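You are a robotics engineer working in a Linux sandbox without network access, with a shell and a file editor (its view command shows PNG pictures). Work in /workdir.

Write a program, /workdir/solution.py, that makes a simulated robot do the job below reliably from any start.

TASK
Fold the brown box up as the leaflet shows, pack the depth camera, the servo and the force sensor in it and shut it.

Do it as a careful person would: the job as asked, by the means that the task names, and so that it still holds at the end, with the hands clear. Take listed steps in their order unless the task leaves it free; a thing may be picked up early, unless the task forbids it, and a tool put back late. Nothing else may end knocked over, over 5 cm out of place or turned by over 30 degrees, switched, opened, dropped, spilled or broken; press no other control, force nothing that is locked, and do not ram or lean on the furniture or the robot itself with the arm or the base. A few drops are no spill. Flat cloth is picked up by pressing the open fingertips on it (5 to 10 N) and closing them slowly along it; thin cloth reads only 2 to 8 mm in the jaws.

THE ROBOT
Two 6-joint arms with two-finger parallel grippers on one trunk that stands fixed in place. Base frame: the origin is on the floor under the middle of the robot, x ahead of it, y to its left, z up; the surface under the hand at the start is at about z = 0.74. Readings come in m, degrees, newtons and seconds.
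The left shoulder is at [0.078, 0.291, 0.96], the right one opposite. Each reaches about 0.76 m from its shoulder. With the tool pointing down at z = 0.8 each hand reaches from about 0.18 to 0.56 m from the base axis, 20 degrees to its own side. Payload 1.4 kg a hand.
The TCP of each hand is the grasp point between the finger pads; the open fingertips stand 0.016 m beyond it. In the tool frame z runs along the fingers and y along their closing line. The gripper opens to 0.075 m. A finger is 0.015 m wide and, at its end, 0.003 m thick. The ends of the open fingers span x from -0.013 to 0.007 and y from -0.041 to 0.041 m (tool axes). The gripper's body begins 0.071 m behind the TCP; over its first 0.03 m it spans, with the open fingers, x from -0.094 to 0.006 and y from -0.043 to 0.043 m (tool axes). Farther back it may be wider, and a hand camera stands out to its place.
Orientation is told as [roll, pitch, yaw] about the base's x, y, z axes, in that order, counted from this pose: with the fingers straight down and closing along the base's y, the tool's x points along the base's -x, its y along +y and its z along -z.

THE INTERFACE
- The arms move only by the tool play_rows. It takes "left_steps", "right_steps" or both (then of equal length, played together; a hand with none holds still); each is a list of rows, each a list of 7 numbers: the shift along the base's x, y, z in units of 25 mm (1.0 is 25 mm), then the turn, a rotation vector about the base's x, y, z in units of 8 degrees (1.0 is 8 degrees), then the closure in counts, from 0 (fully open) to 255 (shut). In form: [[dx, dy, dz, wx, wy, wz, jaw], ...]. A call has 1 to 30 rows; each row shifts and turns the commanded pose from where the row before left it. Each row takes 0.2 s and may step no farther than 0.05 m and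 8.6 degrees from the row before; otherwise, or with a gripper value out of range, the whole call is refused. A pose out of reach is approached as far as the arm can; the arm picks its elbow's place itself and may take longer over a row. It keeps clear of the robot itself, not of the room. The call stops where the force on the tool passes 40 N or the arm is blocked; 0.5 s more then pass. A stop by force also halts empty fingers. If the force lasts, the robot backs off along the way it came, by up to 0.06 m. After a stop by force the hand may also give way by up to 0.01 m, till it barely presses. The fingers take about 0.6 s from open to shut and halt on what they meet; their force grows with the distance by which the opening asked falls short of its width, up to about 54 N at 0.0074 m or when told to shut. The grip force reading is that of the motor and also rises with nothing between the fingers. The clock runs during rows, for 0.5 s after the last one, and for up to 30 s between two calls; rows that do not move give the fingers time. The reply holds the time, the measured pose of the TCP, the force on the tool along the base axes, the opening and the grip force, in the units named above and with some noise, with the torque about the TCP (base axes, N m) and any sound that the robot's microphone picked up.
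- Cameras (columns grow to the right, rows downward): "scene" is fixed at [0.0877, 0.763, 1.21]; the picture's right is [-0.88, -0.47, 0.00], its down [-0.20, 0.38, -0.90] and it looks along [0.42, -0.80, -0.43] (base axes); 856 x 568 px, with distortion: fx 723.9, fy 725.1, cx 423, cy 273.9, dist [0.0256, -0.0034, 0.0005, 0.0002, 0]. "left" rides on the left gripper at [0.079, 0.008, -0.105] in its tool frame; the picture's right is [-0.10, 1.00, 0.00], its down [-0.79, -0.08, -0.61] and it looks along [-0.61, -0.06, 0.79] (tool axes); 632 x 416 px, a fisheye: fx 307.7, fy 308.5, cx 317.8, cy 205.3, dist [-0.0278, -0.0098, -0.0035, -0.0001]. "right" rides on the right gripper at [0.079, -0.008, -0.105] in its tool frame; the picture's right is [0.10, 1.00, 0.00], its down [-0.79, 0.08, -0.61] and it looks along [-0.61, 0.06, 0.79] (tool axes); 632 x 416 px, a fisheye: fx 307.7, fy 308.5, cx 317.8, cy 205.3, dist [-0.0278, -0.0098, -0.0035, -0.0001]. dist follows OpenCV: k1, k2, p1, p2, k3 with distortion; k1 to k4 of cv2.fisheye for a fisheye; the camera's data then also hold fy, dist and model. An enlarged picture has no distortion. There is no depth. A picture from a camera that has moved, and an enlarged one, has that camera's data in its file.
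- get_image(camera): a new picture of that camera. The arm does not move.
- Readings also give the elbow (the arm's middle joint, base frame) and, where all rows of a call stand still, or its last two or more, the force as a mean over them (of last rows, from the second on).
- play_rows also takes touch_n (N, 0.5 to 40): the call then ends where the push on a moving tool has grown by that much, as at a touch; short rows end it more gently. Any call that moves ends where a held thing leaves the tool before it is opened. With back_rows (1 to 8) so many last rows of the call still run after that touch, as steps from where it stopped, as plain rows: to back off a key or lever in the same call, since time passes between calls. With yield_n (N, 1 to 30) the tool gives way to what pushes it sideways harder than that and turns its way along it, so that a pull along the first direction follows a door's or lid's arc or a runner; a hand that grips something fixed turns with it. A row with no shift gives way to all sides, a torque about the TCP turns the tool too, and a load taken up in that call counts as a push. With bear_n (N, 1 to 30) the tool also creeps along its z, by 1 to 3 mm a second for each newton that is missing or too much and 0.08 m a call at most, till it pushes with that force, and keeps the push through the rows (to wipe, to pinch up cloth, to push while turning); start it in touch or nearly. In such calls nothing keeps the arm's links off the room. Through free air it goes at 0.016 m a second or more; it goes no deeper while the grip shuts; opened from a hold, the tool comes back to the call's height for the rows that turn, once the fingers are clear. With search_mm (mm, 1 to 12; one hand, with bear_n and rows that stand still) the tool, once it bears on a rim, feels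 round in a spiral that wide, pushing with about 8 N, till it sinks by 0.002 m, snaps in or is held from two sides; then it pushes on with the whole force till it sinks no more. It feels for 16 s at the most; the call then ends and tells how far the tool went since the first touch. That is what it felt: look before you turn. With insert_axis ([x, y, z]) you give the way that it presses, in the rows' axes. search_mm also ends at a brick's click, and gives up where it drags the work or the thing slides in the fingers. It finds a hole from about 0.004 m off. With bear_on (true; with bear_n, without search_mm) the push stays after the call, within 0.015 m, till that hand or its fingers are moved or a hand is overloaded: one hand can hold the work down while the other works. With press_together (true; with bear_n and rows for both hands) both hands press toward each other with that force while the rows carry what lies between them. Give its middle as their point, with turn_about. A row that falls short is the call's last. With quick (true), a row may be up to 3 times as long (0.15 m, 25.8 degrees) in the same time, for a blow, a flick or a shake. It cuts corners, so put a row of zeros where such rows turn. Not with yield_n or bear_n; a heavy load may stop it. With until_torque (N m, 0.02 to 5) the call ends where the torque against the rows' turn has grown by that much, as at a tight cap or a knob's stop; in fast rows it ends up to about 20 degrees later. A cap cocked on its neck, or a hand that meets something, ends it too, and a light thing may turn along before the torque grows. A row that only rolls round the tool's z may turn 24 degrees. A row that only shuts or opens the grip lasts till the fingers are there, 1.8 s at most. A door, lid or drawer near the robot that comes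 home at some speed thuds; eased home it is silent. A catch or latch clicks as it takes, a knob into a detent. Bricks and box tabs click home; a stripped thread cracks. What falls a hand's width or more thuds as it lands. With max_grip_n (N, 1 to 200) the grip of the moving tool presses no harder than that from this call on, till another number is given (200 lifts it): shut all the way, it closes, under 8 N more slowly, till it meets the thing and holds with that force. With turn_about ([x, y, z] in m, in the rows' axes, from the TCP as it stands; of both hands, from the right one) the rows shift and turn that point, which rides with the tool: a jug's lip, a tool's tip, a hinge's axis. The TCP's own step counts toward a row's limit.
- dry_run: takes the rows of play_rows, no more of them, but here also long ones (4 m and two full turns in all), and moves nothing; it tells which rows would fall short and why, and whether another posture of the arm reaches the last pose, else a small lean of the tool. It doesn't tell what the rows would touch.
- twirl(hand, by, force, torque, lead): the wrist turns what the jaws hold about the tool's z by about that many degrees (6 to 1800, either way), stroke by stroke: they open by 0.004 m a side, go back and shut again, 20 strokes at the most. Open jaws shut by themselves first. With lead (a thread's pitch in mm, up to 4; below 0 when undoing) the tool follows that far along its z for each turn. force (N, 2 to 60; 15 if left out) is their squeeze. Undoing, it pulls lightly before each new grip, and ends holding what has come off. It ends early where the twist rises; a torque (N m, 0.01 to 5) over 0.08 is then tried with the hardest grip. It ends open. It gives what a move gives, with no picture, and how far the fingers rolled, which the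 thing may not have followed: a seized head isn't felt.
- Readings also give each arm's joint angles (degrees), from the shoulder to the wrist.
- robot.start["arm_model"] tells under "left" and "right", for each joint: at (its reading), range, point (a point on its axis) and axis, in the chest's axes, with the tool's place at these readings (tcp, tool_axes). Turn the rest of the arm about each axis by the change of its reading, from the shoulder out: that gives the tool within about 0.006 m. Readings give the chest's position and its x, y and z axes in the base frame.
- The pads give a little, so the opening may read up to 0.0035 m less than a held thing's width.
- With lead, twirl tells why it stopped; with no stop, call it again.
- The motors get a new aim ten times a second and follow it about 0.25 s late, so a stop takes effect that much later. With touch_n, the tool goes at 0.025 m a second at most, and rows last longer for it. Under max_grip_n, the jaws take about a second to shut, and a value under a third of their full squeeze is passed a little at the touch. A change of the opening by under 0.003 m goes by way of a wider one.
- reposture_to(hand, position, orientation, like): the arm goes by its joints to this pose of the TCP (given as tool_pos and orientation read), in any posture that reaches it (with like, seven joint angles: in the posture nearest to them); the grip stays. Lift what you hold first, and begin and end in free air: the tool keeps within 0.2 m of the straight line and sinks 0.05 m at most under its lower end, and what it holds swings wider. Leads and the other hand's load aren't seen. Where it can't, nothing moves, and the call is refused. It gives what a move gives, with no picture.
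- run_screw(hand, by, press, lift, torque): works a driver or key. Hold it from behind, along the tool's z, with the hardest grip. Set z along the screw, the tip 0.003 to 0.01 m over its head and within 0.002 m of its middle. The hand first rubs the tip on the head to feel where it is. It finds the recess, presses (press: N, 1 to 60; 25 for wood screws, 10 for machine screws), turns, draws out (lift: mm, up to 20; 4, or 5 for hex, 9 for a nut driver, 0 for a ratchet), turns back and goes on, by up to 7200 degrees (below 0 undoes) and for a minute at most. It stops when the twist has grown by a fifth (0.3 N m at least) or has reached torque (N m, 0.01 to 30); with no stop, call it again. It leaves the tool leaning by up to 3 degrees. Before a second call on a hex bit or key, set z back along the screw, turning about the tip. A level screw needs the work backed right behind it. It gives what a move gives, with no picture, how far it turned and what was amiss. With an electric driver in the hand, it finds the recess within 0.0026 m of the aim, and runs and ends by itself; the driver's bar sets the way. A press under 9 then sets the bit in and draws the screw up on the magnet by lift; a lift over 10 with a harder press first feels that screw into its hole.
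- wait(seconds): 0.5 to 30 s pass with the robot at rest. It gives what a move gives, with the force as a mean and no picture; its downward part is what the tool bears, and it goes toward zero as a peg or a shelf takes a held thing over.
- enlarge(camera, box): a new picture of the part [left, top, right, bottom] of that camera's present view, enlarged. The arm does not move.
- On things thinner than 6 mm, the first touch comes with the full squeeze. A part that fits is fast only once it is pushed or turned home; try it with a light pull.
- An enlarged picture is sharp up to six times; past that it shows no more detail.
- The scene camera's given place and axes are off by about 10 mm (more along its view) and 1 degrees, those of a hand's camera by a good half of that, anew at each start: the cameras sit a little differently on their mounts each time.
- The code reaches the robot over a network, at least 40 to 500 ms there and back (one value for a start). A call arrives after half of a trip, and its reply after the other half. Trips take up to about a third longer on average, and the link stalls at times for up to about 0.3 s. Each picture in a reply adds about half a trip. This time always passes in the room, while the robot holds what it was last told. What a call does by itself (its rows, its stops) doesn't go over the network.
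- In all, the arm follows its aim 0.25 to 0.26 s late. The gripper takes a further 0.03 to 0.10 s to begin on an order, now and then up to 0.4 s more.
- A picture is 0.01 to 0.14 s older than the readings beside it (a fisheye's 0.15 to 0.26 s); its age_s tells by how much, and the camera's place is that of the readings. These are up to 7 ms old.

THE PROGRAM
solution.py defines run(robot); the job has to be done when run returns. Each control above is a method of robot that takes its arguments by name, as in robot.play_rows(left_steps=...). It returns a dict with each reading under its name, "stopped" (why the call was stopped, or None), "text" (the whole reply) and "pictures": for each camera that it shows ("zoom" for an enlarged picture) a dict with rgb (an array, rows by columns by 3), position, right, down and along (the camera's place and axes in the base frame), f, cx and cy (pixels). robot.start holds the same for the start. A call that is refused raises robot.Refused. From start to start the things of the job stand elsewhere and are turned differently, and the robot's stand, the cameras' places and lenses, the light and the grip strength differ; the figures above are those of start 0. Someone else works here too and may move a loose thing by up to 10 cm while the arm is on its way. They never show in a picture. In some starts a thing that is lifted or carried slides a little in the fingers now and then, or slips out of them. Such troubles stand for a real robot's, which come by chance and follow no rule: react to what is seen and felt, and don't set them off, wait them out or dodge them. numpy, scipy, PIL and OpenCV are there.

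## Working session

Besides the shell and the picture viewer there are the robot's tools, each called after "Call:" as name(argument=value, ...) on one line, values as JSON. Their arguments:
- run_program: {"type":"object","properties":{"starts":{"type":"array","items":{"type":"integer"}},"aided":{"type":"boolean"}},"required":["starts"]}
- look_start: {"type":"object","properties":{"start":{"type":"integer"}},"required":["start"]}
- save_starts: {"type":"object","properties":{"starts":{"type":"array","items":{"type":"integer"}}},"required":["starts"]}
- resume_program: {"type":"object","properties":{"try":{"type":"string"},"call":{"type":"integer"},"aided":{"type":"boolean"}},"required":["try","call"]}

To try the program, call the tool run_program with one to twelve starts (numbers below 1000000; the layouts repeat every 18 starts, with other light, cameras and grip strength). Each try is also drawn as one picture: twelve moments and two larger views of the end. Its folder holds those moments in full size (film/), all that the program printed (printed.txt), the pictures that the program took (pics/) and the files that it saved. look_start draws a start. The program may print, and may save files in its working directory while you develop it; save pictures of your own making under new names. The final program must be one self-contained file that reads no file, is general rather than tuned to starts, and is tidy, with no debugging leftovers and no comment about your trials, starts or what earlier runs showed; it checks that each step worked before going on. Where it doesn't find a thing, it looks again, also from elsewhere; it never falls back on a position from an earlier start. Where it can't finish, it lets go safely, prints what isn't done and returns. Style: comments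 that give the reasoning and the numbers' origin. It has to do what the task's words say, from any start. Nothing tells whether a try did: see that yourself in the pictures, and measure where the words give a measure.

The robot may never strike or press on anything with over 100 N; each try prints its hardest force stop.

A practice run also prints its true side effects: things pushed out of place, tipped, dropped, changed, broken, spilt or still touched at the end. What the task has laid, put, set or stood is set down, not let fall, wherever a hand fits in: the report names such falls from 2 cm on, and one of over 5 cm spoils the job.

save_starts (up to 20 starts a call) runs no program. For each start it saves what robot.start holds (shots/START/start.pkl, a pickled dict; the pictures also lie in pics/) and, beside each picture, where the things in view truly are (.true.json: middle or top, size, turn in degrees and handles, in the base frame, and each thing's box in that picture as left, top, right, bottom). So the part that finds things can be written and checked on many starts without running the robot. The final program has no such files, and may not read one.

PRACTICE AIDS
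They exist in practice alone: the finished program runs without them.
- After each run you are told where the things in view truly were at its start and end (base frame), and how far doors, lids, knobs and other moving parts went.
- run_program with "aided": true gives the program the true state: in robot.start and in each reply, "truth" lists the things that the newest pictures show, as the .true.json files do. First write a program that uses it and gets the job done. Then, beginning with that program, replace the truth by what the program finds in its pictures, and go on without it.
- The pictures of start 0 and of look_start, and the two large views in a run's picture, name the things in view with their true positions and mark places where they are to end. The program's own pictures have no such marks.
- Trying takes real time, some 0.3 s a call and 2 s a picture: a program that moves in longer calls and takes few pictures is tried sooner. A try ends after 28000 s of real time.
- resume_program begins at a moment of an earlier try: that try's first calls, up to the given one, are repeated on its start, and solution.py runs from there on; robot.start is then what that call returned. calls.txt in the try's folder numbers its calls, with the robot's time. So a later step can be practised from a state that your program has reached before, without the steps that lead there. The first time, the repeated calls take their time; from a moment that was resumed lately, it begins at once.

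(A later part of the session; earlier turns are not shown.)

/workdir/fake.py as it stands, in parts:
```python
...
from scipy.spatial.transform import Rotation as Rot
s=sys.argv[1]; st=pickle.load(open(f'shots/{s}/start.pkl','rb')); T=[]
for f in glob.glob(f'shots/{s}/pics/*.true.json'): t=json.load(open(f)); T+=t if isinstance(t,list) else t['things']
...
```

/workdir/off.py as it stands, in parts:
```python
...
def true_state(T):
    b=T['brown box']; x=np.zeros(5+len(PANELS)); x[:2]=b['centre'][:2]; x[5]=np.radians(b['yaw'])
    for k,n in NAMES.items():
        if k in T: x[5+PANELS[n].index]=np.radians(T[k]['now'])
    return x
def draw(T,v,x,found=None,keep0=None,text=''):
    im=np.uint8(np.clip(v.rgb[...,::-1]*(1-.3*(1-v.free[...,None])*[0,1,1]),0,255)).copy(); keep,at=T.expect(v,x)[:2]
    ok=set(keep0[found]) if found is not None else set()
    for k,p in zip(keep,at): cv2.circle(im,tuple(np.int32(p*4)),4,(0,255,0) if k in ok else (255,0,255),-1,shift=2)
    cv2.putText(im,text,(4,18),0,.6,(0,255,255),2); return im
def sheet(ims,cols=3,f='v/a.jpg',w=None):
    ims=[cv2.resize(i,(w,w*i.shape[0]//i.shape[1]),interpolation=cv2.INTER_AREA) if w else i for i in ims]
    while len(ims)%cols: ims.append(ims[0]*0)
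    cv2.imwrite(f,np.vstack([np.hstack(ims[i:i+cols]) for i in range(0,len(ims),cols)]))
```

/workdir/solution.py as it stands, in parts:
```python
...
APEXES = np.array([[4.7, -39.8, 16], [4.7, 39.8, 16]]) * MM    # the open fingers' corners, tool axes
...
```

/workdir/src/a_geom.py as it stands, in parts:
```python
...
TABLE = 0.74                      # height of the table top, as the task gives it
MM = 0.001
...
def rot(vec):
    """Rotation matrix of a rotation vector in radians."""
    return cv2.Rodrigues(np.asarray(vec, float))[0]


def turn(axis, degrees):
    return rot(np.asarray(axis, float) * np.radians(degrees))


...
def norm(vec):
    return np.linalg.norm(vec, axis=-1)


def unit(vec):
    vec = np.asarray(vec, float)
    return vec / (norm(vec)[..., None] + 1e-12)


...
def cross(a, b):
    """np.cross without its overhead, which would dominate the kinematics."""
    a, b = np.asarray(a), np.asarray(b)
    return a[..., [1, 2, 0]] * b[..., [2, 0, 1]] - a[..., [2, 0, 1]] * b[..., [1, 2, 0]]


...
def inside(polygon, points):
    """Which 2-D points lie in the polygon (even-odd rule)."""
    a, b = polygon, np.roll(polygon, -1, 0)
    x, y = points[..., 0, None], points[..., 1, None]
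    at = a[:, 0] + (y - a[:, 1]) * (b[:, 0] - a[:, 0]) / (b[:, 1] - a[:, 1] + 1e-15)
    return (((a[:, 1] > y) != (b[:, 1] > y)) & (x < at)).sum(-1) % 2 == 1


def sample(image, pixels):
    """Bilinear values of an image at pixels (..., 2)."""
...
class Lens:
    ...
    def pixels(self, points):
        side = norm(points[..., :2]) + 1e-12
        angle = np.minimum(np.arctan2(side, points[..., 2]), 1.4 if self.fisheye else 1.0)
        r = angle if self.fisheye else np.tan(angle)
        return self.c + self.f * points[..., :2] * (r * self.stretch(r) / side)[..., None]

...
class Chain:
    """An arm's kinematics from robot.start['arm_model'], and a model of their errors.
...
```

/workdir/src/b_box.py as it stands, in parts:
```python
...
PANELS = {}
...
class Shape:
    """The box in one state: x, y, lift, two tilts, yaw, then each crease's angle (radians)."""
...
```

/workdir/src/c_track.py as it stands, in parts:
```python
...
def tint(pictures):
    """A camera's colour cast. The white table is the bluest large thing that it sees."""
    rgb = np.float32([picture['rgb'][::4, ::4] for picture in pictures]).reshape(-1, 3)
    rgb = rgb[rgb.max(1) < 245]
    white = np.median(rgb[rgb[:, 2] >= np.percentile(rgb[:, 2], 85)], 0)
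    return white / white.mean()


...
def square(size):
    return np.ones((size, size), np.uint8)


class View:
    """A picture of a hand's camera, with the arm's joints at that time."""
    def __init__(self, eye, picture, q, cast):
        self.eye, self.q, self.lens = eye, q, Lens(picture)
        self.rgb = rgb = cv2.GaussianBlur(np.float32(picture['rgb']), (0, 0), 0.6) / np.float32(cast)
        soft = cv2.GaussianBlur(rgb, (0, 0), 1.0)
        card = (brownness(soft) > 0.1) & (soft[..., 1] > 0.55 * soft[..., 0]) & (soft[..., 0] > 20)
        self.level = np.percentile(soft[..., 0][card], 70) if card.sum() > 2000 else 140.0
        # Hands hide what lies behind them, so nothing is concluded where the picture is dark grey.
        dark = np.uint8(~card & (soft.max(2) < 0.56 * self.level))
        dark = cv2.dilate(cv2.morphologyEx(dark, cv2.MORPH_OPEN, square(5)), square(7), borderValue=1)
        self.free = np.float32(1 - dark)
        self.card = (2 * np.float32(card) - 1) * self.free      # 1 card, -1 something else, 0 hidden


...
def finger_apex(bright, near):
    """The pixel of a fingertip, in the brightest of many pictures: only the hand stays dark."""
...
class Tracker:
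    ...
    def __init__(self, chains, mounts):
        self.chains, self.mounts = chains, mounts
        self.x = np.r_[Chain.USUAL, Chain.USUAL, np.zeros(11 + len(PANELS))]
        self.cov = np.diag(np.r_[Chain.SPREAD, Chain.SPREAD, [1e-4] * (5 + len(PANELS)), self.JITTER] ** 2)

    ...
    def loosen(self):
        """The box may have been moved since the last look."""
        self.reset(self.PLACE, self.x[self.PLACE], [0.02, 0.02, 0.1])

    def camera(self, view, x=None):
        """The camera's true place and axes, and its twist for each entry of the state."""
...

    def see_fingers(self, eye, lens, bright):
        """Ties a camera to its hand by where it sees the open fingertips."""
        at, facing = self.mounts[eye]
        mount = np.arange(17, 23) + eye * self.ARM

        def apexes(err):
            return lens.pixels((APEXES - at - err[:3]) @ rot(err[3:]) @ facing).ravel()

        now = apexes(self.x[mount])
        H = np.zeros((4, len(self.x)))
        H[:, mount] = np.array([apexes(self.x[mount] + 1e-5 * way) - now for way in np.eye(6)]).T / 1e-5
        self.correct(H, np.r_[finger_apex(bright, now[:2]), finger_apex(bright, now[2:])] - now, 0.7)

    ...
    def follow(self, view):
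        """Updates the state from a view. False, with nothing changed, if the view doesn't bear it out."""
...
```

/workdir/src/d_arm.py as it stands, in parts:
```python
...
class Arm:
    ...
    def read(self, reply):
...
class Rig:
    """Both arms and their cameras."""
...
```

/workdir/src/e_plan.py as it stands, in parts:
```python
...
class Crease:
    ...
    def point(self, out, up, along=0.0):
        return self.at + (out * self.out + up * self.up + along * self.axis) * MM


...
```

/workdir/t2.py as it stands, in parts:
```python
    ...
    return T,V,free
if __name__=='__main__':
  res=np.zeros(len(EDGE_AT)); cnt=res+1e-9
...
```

```bash
cd /workdir && mv src/e_plan.py src/f_plan.py && mv src/d_arm.py src/e_arm.py && cat > src/d_room.py <<'E'


# ---------------------------------------------------------------- finding things on the table
class Map:
    """A grid of places over the table, onto which views are thrown at any height."""

    def __init__(self, tracker, views, middle=(0.52, 0), half=(0.42, 0.72), cell=4 * MM):
        self.views, self.cell = views, cell
        self.cameras = [tracker.camera(view)[:2] for view in views]
        lines = [np.arange(at - by, at + by, cell) for at, by in zip(middle, half)]
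        self.places = np.stack(np.meshgrid(*lines, [TABLE], indexing='ij'), -1)[:, :, 0]

    def throw(self, images, height):
        """Each view's image as it falls on the level at that height over the table."""
        return np.array([sample(image, view.lens.pixels((self.places + Z * height - place) @ axes))
                         for image, view, (place, axes) in zip(images, self.views, self.cameras)])

    def match(self, level, points, weights, yaws):
        """Score, x, y and yaw at which weighted points gather most from the maps level(height)."""
        reach = int(norm(points[:, :2]).max() / self.cell) + 2
        levels = {height: np.float32(level(height)) for height in set(points[:, 2])}
        found = []
        for yaw in yaws:
            cells = np.rint((points @ turn(Z, yaw).T)[:, :2] / self.cell).astype(int) + reach
            score = 0
            for height, image in levels.items():
                kernel, here = np.zeros((2 * reach + 1,) * 2, np.float32), points[:, 2] == height
                np.add.at(kernel, tuple(cells[here].T), weights[here])
                score += cv2.filter2D(image, -1, kernel, borderType=cv2.BORDER_CONSTANT)
            found.append((score.max() / weights[weights > 0].sum(), *self.places.reshape(-1, 3)[score.argmax(), :2], yaw))
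        return max(found)

    def card(self, height):
        """From 1 where all views see card at this height to -1 where all see something else."""
        seen = self.throw([view.card for view in self.views], height)
        return seen.sum(0) / (np.abs(seen).sum(0) + 0.3)


def find_box(tracker, views):
    """The box's x, y and yaw, roughly, wherever it lies; None if the views don't show it."""
    state = tracker.x[tracker.BOX].copy()
    state[:6] = 0
    shape = Shape(state)
    grid = np.mgrid[-0.14:0.14:0.007, -0.17:0.28:0.007].reshape(2, -1).T
    points = np.vstack([shape.point(name, np.pad(grid[inside(panel.outline, grid)] / MM, ((0, 0), (0, 1))))
                        for name, panel in PANELS.items()])
    points[:, 2] = np.rint(points[:, 2] / 0.025) * 0.025
    table = Map(tracker, views, cell=6 * MM)
    score, x, y, yaw = table.match(table.card, points, np.ones(len(points)), range(0, 360, 4))
    return (x, y, np.radians(yaw)) if score > 0.4 else None
E
cat > t8.py <<'E'
from off import *
def load(s,verbose=True):
    st=pickle.load(open(f'shots/{s}/start.pkl','rb')); g=Rig(None,st); T=g.tracker
    R=pickle.load(open(f'runs/049_start{s}/rec.pkl','rb')); TR={t['name'].replace('brown box ',''):t for r in R for t in r['truth']}
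    cast=[tint([r['pic'] for r in R[e:6:2]]) for e in (0,1)]; V=[View(r['eye'],r['pic'],r['q'],cast[r['eye']]) for r in R]
    for e in (0,1): T.see_fingers(e,V[e].lens,np.max([v.rgb.max(2)/v.level for v in V[e::2]],0))
    t=time.time(); p=find_box(T,V[:6]); x0=true_state(TR)[[0,1,5]]; err=lambda p:np.r_[(p[:2]-x0[:2])*1e3,(np.degrees(p[2]-x0[2])+180)%360-180]
    if verbose: print(s,err(np.array(p)),'%.1f'%(time.time()-t),end=' ')
    T.x[T.PLACE]=p; T.loosen(); Q=[]
    for v in V: ok=T.follow(v); x,k,f,o=T.last; Q.append('%d/%d%s'%(f[o].sum(),o.sum(),'' if ok else '!'))
    if verbose: print(*Q,err(T.x[T.PLACE]))
    return T,V,TR
if __name__=='__main__':
    pickle.dump({s:(lambda T,V,TR:(T.x,T.cov,TR))(*load(s)) for s in (1,3,8,12,15,17)},open('v/cal.pkl','wb'))
E
python3 t8.py
```

```text
Traceback (most recent call last):
  File "/workdir/t8.py", line 14, in <module>
    pickle.dump({s:(lambda T,V,TR:(T.x,T.cov,TR))(*load(s)) for s in (1,3,8,12,15,17)},open('v/cal.pkl','wb'))
                                                   ~~~~^^^
  File "/workdir/t8.py", line 8, in load
    if verbose: print(s,err(np.array(p)),'%.1f'%(time.time()-t),end=' ')
                        ~~~^^^^^^^^^^^^^
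  File "/workdir/t8.py", line 7, in <lambda>
    t=time.time(); p=find_box(T,V[:6]); x0=true_state(TR)[[0,1,5]]; err=lambda p:np.r_[(p[:2]-x0[:2])*1e3,(np.degrees(p[2]-x0[2])+180)%360-180]
                                                                                        ~^^^^
IndexError: too many indices for array: array is 0-dimensional, but 1 were indexed
```

```bash
cd /workdir && sed -i 's/    state\[:6\] = 0/    state[:6] = 0, 0, -TABLE, 0, 0, 0/' src/d_room.py && python3 t8.py
```

```text
1 [4. 1. 1.] 0.2 241/278 294/295 0/0! 148/150 68/177! 296/298 19/201! 177/178 33/245! 230/234 [ -0.92 -17.42  -2.24]
3 [ 4. 11.  3.] 0.2 267/267 312/312 68/68 85/85 241/241 274/276 214/215 177/178 214/226 287/295 [-6.91 -5.45 -0.41]
8 [-5. 11.  2.] 0.2 254/254 282/284 112/112 99/99 257/257 240/243 274/275 191/194 219/220 199/204 [-5.24 -0.68 -0.03]
12 [ -9. -20.  -2.] 0.2 274/278 303/307 8/8! 181/184 230/232 252/254 163/165 214/214 262/263 233/242 [-5.9   4.83  0.78]
15 [-29.  23.   3.] 0.2 263/264 281/287 148/149 0/0! 246/248 223/231 236/236 106/106 239/242 245/247 [-4.35 -2.03 -0.36]
17 [-2. -1. -1.] 0.2 234/236 202/203 116/116 102/102 209/211 272/272 227/229 148/149 220/227 209/212 [-2.55 -0.83 -0.11]
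```

```bash
cd /workdir && cat > t9.py <<'E'
from off import *
for s in (1,3,8,12,15,17):
    st=pickle.load(open(f'shots/{s}/start.pkl','rb')); g=Rig(None,st); T=g.tracker
    R=pickle.load(open(f'runs/049_start{s}/rec.pkl','rb'))
    cast=[tint([r['pic'] for r in R[e:6:2]]) for e in (0,1)]; V=[View(r['eye'],r['pic'],r['q'],cast[r['eye']]) for r in R]
    for e in (0,1):
        B=np.max([v.rgb.max(2)/v.level for v in V[e::2]],0); at,fa=T.mounts[e]; n=V[e].lens.pixels((APEXES-at)@fa)
        print(s,e,(np.array([finger_apex(B,p) for p in n])-n).ravel(),end=' ')
        T.see_fingers(e,V[e].lens,B)
    print()
    if s==1:
        T.x[T.PLACE]=find_box(T,V[:6]); T.loosen(); ims=[]
        for v in V:
            T.follow(v); x,k,f,o=T.last; ims.append(draw(T,v,x,f,k))
            if v.eye==0: print(((x[:23]-Chain.USUAL)/Chain.SPREAD).round(1))
        sheet([ims[0],ims[4],ims[6]])
E
python3 t9.py
```

```text
1 0 [ -0.38   3.38  38.01 -41.15] 1 1 [-7.71  1.9  -8.72  1.79] 
[-0.8 -0.6 -0.5  1.3 -3.   1.   0.6  0.2  1.5 -0.4 -0.3  0.2 -0.2 -0.2 -0.  -0.  -0.  -4.5 -1.8  4.2 -9.4  0.1 16.6]
[-3.5 -0.9 -0.7  1.4 -2.6  1.6  0.5  1.3  1.8 -0.8 -0.5  0.8 -0.3 -0.2 -0.  -0.  -0.  -4.5 -1.6  4.2 -8.7  0.  16.8]
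[-3.8 -0.8 -0.7  1.2 -2.5  1.3  0.5  1.2  1.8 -0.7 -0.4  0.8 -0.2 -0.2  0.  -0.1 -0.  -4.6 -1.5  4.1 -8.3  0.8 17. ]
[-3.7 -0.7 -0.4  1.3 -2.5  2.   0.1  1.3  1.5 -0.4 -0.7  0.8 -0.1 -0.1 -0.  -0.1  0.  -4.6 -1.4  4.1 -7.6  0.7 17.1]
[-3.1 -1.1 -0.6  1.4 -2.5  2.4 -0.2  1.9  2.6 -1.2 -0.5  0.7 -0.3 -0.2  0.  -0.1 -0.  -4.4 -1.6  4.2 -8.4 -0.1 16.8]
3 0 [  5.02 -13.26   1.32 -12.06] 3 1 [ 1.1   9.56 -5.86  8.76] 
8 0 [11.46 -6.94  6.26 -6.36] 8 1 [ 0.34  6.3  -2.85  5.  ] 
12 0 [ 1.45 -6.9  -6.96 -5.97] 12 1 [14.88 -4.81  4.59 -3.92] 
15 0 [  1.71  13.24 -12.16  15.73] 15 1 [ -3.    -9.02  -3.75 -10.78] 
17 0 [14.89  8.84 14.26  9.31] 17 1 [ 2.69 -0.42 -2.75 -0.01] 
```

View /workdir/v/a.jpg

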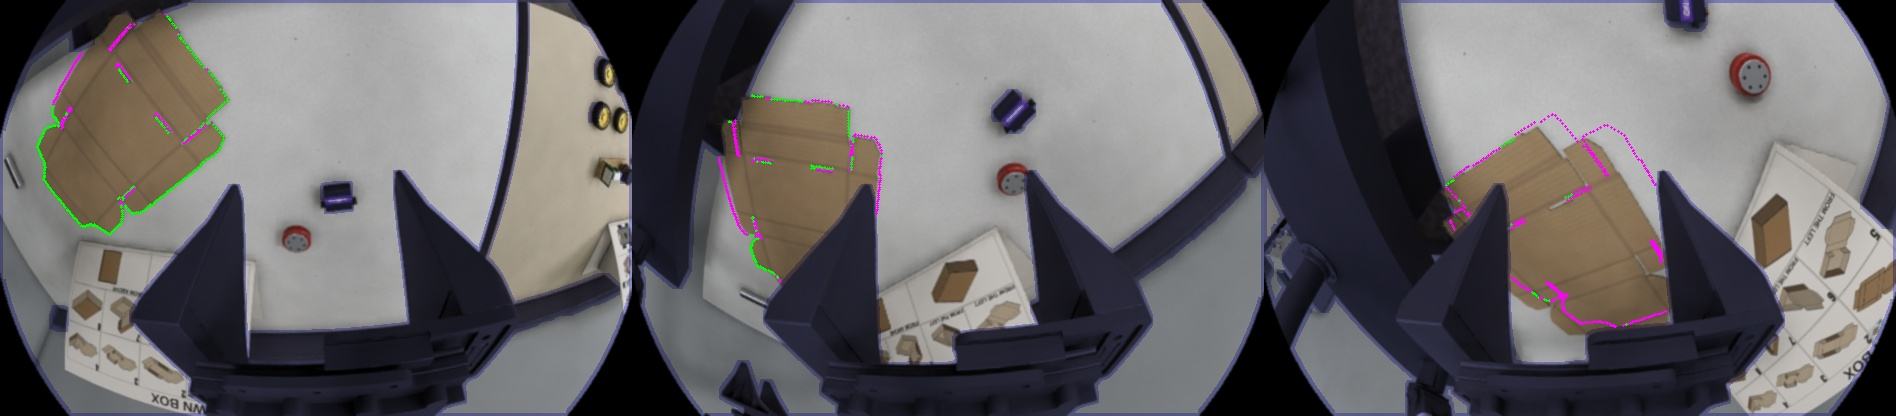

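```bash
cd /workdir && python3 - <<'E'
s=open('src/c_track.py').read()
s=s.replace("""        self.level = np.percentile(soft[..., 0][card], 70) if card.sum() > 2000 else 140.0
""","""        level = max(np.percentile(np.r_[0, soft[..., 0][card]], 70), 0.6 * np.percentile(soft, 95))
""").replace("0.56 * self.level","0.56 * level")
open('src/c_track.py','w').write(s)
E
sed -i 's#v.rgb.max(2)/v.level#v.rgb.max(2)#' t8.py && python3 t8.py && cat > t10.py <<'E'
from t8 import *
ims=[]
for s in (3,15,17):
    T,V,TR=load(s,False); M=Map(T,V); P=[]
    for h in np.arange(.03,.35,.005):
        seen=M.throw([v.card for v in V],h); e=seen.sum(0)/(np.abs(seen).sum(0)+.3); P.append(M.places[(e>.85)&(M.places[...,0]>.57)]+Z*h)
    P=np.vstack(P)
    for k in range(6):
        c=P.mean(0); n=np.linalg.svd(P-c,full_matrices=0)[2][2]; d=np.abs((P-c)@n); P=P[d<max(.008,np.percentile(d,80))]
    n*=-np.sign(n[0]); a=unit(cross(n,Z)); b=cross(a,n); foot=c-b*(c[2]-TABLE)/b[2]; print(s,len(P),foot,np.degrees(np.arcsin(n[2])),a)
    G=foot-np.arange(-.25,.25,.001)[None,:,None]*a+np.arange(.48,-.03,-.001)[:,None,None]*b
    I=np.array([np.where(sample(v.free,(px:=v.lens.pixels((G-p)@ax)))[...,None]>.99,sample(v.rgb,px)/np.percentile(v.rgb,95)*220,np.nan) for v,(p,ax) in zip(V,M.cameras)])
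    im=np.uint8(np.clip(np.nan_to_num(np.nanmedian(I,0)),0,255))[...,::-1].copy()
    for k in range(0,500,50): cv2.line(im,(k,500),(k,509),(0,0,255)); cv2.line(im,(0,480-k),(8,480-k),(0,0,255))
    ims.append(im)
sheet(ims)
E
python3 t10.py 2>&1 | grep -v -i warn
```

```text
1 [10. -5.  1.] 0.3 297/298 294/295 0/0! 148/148 168/170 289/295 173/176 176/178 244/249 231/236 [-10.24  -0.24   0.84]
3 [ 4. 11.  3.] 0.3 267/267 312/312 68/68 85/85 241/241 274/276 214/215 178/179 214/226 287/295 [-6.9  -5.42 -0.41]
8 [-5. 11.  2.] 0.3 254/254 282/284 112/112 99/99 257/257 240/243 274/275 191/194 219/220 199/204 [-5.22 -0.71 -0.03]
12 [ -9. -20.  -2.] 0.3 274/278 304/307 8/8! 182/184 230/232 252/254 163/165 214/214 262/263 234/242 [-5.89  4.74  0.77]
15 [-29.  23.   3.] 0.3 263/264 281/287 148/149 0/0! 246/248 223/231 236/236 106/106 239/242 245/248 [-4.4  -2.05 -0.36]
17 [-2. -1. -1.] 0.3 234/236 202/203 116/116 102/102 209/211 272/272 228/229 148/149 220/227 210/213 [-2.57 -0.77 -0.11]
  im=np.uint8(np.clip(np.nan_to_num(np.nanmedian(I,0)),0,255))[...,::-1].copy()
3 1749 [0.59 0.01 0.74] 32.05821294851765 [-0.22  0.98  0.  ]
15 1504 [ 0.62 -0.05  0.74] 28.85535287415621 [ 0.07  1.   -0.  ]
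17 2576 [ 0.9  -0.    0.74] -52.90154596783824 [-0.22  0.98  0.  ]
```

View /workdir/v/a.jpg

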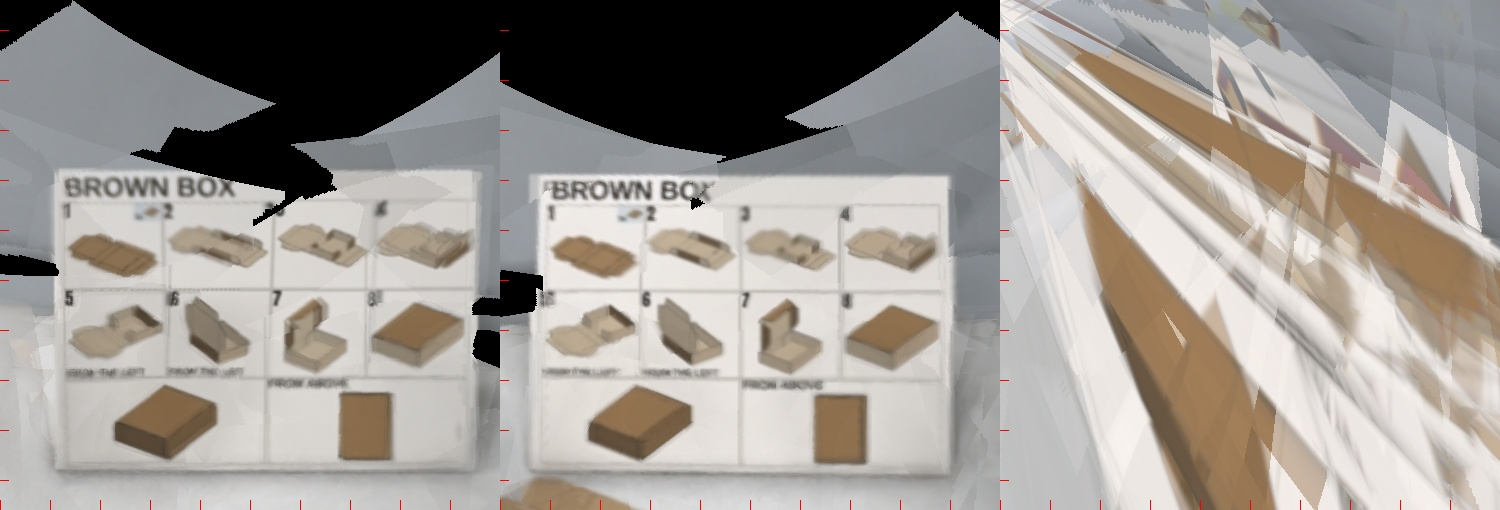

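```bash
cd /workdir && cat > t10.py <<'E'
from t8 import *
ims=[];crops=[]
for s in (1,3,8,12,15,17):
    T,V,TR=load(s,False); row=[]
    for n in ('depth camera','servo','force sensor'):
        c=np.array(TR[n]['centre']); L=[]
        for v in V:
            p,ax=T.camera(v)[:2]; px=v.lens.pixels((c-p)@ax)
            if 40<px[0]<590 and 20<px[1]<200 or 250<px[0]<390 and 20<px[1]<300: L.append((norm(c-p),cv2.resize(cv2.getRectSubPix(np.uint8(np.clip(v.rgb[...,::-1],0,255)),(int(36/norm(c-p)),)*2,tuple(px)),(150,150),interpolation=cv2.INTER_CUBIC)))
        L=[l[1] for l in sorted(L,key=lambda l:l[0])]+[np.zeros((150,150,3),np.uint8)]*3; row+=L[:3]
    crops+=row
sheet(crops,9)
E
python3 t10.py
```

```text
(no output)
```

View /workdir/v/a.jpg

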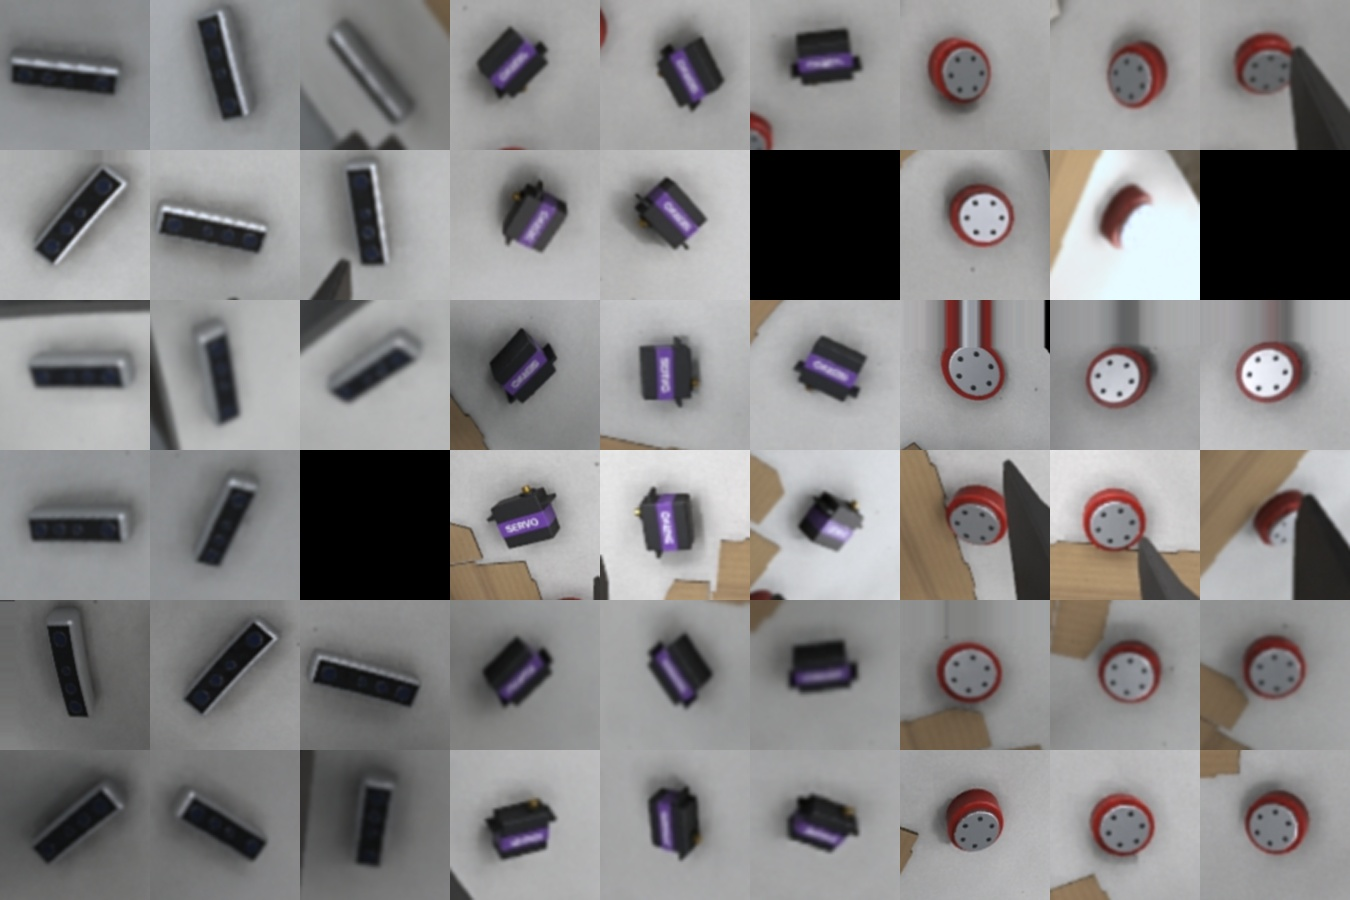

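```bash
cd /workdir && cat > src/d_room.py <<'E'


# ---------------------------------------------------------------- finding things on the table
def patch(x, y, half_x, half_y):
    """Points (m) that fill a rectangle given in mm."""
    return (np.mgrid[-half_x:half_x + 0.1:2, -half_y:half_y + 0.1:2].reshape(2, -1).T + [x, y]) * MM


def ring(radius):
    angles = np.linspace(0, 2 * np.pi, 48, endpoint=False)
    return np.c_[np.cos(angles), np.sin(angles)] * radius * MM


def frame(half_x, half_y):
    """Points along a rectangle's four sides, as many on each."""
    run, ends = np.tile(np.linspace(-0.7, 0.7, 12), 2), np.repeat([1, -1], 12)
    return np.vstack([np.c_[run, ends], np.c_[ends, run]]) * [half_x, half_y] * MM


# name: half its size in mm (the jaws close along the second), and its looks as
# (colour, height in mm, points, weight): where that colour should be, and where it should not.
THINGS = {
    'depth camera': ((44, 13), [('black', 19, patch(0, 0, 38, 7), 1), ('black', 19, frame(49, 19), -1),
                                ('black', 19, np.vstack([patch(x, 0, 5, 4) for x in (-52, 52)]), -1)]),
    'servo': ((27, 21), [('purple', 20, patch(0, 0, 18, 4), 0.7), ('purple', 20, frame(27, 13), -0.5),
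                         ('black', 20, np.vstack([patch(0, y, 18, 2) for y in (-13, 13)]), 0.3),
                         ('black', 20, frame(32, 27), -0.4)]),
    'force sensor': ((24, 24), [('red', 16, ring(21), 1), ('red', 19, ring(13), -0.5), ('red', 12, ring(29), -0.3)]),
}
LEAFLET_LEAN = np.radians(30)      # the leaflet is an A3 sheet that leans back on a stand


def colour_mask(view, colour):
    soft = cv2.GaussianBlur(view.rgb, (0, 0), 1.0)
    r, g, b = soft.transpose(2, 0, 1)
    if colour == 'red':
        return r > 1.7 * g + 8
    if colour == 'purple':
        return (b > 1.2 * g + 6) & (r > 1.02 * g)
    if colour == 'black':
        return r < 0.5 * cv2.morphologyEx(r, cv2.MORPH_CLOSE, square(91))
    return r > 0.45 * np.percentile(r, 95)


class Map:
    """A grid of places over the table, onto which views are thrown at any height."""

    def __init__(self, tracker, views, middle=(0.52, 0), half=(0.42, 0.68), cell=4 * MM):
        self.views, self.cell = views, cell
        self.cameras = [tracker.camera(view)[:2] for view in views]
        self.unhidden = [tracker.unhidden[view.eye] for view in views]
        lines = [np.arange(at - by, at + by, cell) for at, by in zip(middle, half)]
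        self.places = np.stack(np.meshgrid(*lines, [TABLE], indexing='ij'), -1)[:, :, 0]

    def share(self, images, shown, height):
        """The images' mean on the level at a height (mm); near views count for more."""
        total, count = 0, 0.5
        for image, seen, view, (place, axes) in zip(images, shown, self.views, self.cameras):
            rays = (self.places + Z * height * MM - place) @ axes
            pixels, weight = view.lens.pixels(rays), norm(rays) ** -3
            total += weight * sample(np.float32(image * seen), pixels)
            count += weight * sample(seen, pixels)
        return np.float32(total / count)

    def card(self, height):
        return self.share([view.card for view in self.views], [view.free for view in self.views], height)

    def colour(self, colour, height):
        return self.share([colour_mask(view, colour) for view in self.views], self.unhidden, height)

    def value(self, image, points):
        return sample(image, ((points[:, :2] - self.places[0, 0, :2]) / self.cell)[:, ::-1])

    def match(self, parts, yaws):
        """The best score of a pattern of (map, points, weight), and its x, y and yaw."""
        found = []
        for yaw in np.radians(yaws):
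            score = 0
            for image, points, weight in parts:
                cells = np.rint(points @ rot(Z * yaw)[:2, :2].T / self.cell).astype(int)
                reach = np.abs(cells).max()
                kernel = np.zeros((2 * reach + 1,) * 2, np.float32)
                np.add.at(kernel, tuple(cells.T + reach), weight / len(points))
                score += cv2.filter2D(image, -1, kernel, borderType=cv2.BORDER_CONSTANT)
            score = cv2.GaussianBlur(score, (0, 0), 2 * MM / self.cell)
            found.append((score.max(), *self.places.reshape(-1, 3)[score.argmax(), :2], yaw))
        return max(found)[0], np.array(max(found)[1:])

    def find_box(self, state):
        """The place of the box, folded as in state, or None."""
        shape = Shape(np.r_[0, 0, -TABLE, 0, 0, 0, state[6:]])
        grid = np.mgrid[-140:140:7, -170:280:7, 0:1].reshape(3, -1).T
        points = np.vstack([shape.point(name, grid[inside(panel.outline, grid * MM)]) for name, panel in PANELS.items()])
        level = np.rint(points[:, 2] / 0.025) * 25
        score, place = self.match([(self.card(height), points[level == height, :2], np.mean(level == height))
                                   for height in set(level)], range(0, 360, 4))
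        return place if score > 0.4 else None

    def find_thing(self, name):
        """A thing's place, or None."""
        score, place = self.match([(self.colour(colour, height), points, weight)
                                   for colour, height, points, weight in THINGS[name][1]], range(0, 180, 4))
        self.score = score
        return place if score > 0.35 else None

    def find_leaflet(self):
        """Points all over the leaflet, found by its four brown drawings and the paper beside them."""
        sin, cos = np.sin(LEAFLET_LEAN), np.cos(LEAFLET_LEAN)
        parts = []
        for up, brown, paper in ((40, (100, -100), (160, 50, -50, -150)), (70, (100, -100), (160, 30, -50, -150)),
                                 (145, (-151,), (-206, -101)), (223, (147,), (203, 98))):
            for spots, weight in ((brown, 1), (paper, -0.25)):
                points = np.vstack([patch(up * sin, across, 0, 18 * abs(weight)) for across in spots])
                parts.append((self.card(up * cos), points, weight * len(spots) / 9))
        score, (x, y, yaw) = self.match(parts, range(-70, 71, 3))
        self.score = score
        up, across = np.mgrid[0:305:16j, -210:210:22j].reshape(2, -1) * MM
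        points = np.c_[up * sin, across, up * cos] @ rot(Z * yaw).T + [x, y, TABLE]
        return points if score > 0.45 else points[:0]

    def table_top(self):
        """For each place, how far it lies inside the table's edge (below 0: beyond it)."""
        top = cv2.morphologyEx(np.uint8(self.colour('light', 0) > 0.5), cv2.MORPH_OPEN, square(5))
        rim = max(cv2.findContours(top, cv2.RETR_EXTERNAL, cv2.CHAIN_APPROX_SIMPLE)[0], key=cv2.contourArea)
        top = cv2.fillConvexPoly(top * 0, cv2.convexHull(rim), 1)
        return (cv2.distanceTransform(top, cv2.DIST_L2, 5) - cv2.distanceTransform(1 - top, cv2.DIST_L2, 5)) * self.cell
E
python3 - <<'E'
s=open('src/c_track.py').read()
s=s.replace("        self.chains, self.mounts = chains, mounts\n","        self.chains, self.mounts, self.unhidden = chains, mounts, {}\n")
s=s.replace('''    def see_fingers(self, eye, lens, bright):
        """Ties a camera to its hand by where it sees the open fingertips."""
''','''    def see_fingers(self, views):
        """Ties a camera to its hand by where its views show the open fingertips."""
        eye, lens, bright = views[0].eye, views[0].lens, np.max([view.rgb.max(2) for view in views], 0)
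        self.unhidden[eye] = np.float32(cv2.erode(np.uint8(bright > 0.55 * np.percentile(bright, 75)), square(9)))
''')
open('src/c_track.py','w').write(s)
s=open('t8.py').read()
s=s.replace("T.see_fingers(e,V[e].lens,np.max([v.rgb.max(2) for v in V[e::2]],0))","T.see_fingers(V[e::2])").replace("find_box(T,V[:6])","Map(T,V[:6]).find_box(T.x[T.BOX])")
open('t8.py','w').write(s)
E
cat > t10.py <<'E'
from t8 import *
ims=[]
for s in (1,3,8,12,15,17):
    T,V,TR=load(s,False); M=Map(T,V); t=time.time(); print(s,end=' ')
    for n in THINGS:
        p=M.find_thing(n); print('%.2f'%M.score,None if p is None else np.r_[(p[:2]-TR[n]['centre'][:2])*1e3,(np.degrees(p[2])-TR[n]['yaw']+90)%180-90].round(),end=' ')
    L=M.find_leaflet(); print('leaf %.2f'%M.score,'%.1fs'%(time.time()-t)); D=M.table_top()
    im=np.stack([M.share([v.rgb[...,c]/np.percentile(v.rgb,95)*220 for v in V],M.unhidden,0) for c in (2,1,0)],-1).clip(0,255).astype(np.uint8)
    im[np.abs(D)<.005]=(0,255,0)
    for p in L[:44]: cv2.circle(im,tuple(np.int32((p[:2]-M.places[0,0,:2])/M.cell)[::-1]),1,(0,0,255))
    ims.append(im[::-1,::-1])
sheet(ims,3,w=450)
E
python3 t10.py
```

```text
1 0.78 [-8.  0. -1.] 0.86 [-19.   1.   3.] 0.36 [-18.   5.  54.] leaf 0.98 5.2s
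3 0.90 [-8. -4.  2.] 0.70 [-12.  -7.  -4.] 0.14 None leaf 0.98 5.2s
8 0.87 [-9.  1.  1.] 0.86 [-10.  -2.   3.] 0.29 None leaf 0.79 7.9s
12 0.77 [ 0.  3. -1.] 0.74 [-3.  6.  3.] 0.46 [-10.   7. -44.] leaf 0.93 6.5s
15 0.91 [-4. -3. -4.] 0.81 [-4. -7.  2.] 0.31 None leaf 0.97 9.4s
17 0.86 [-2. -2. -1.] 0.75 [-4. -6. -1.] 0.40 [-6. -1. 63.] leaf 0.81 7.3s
```

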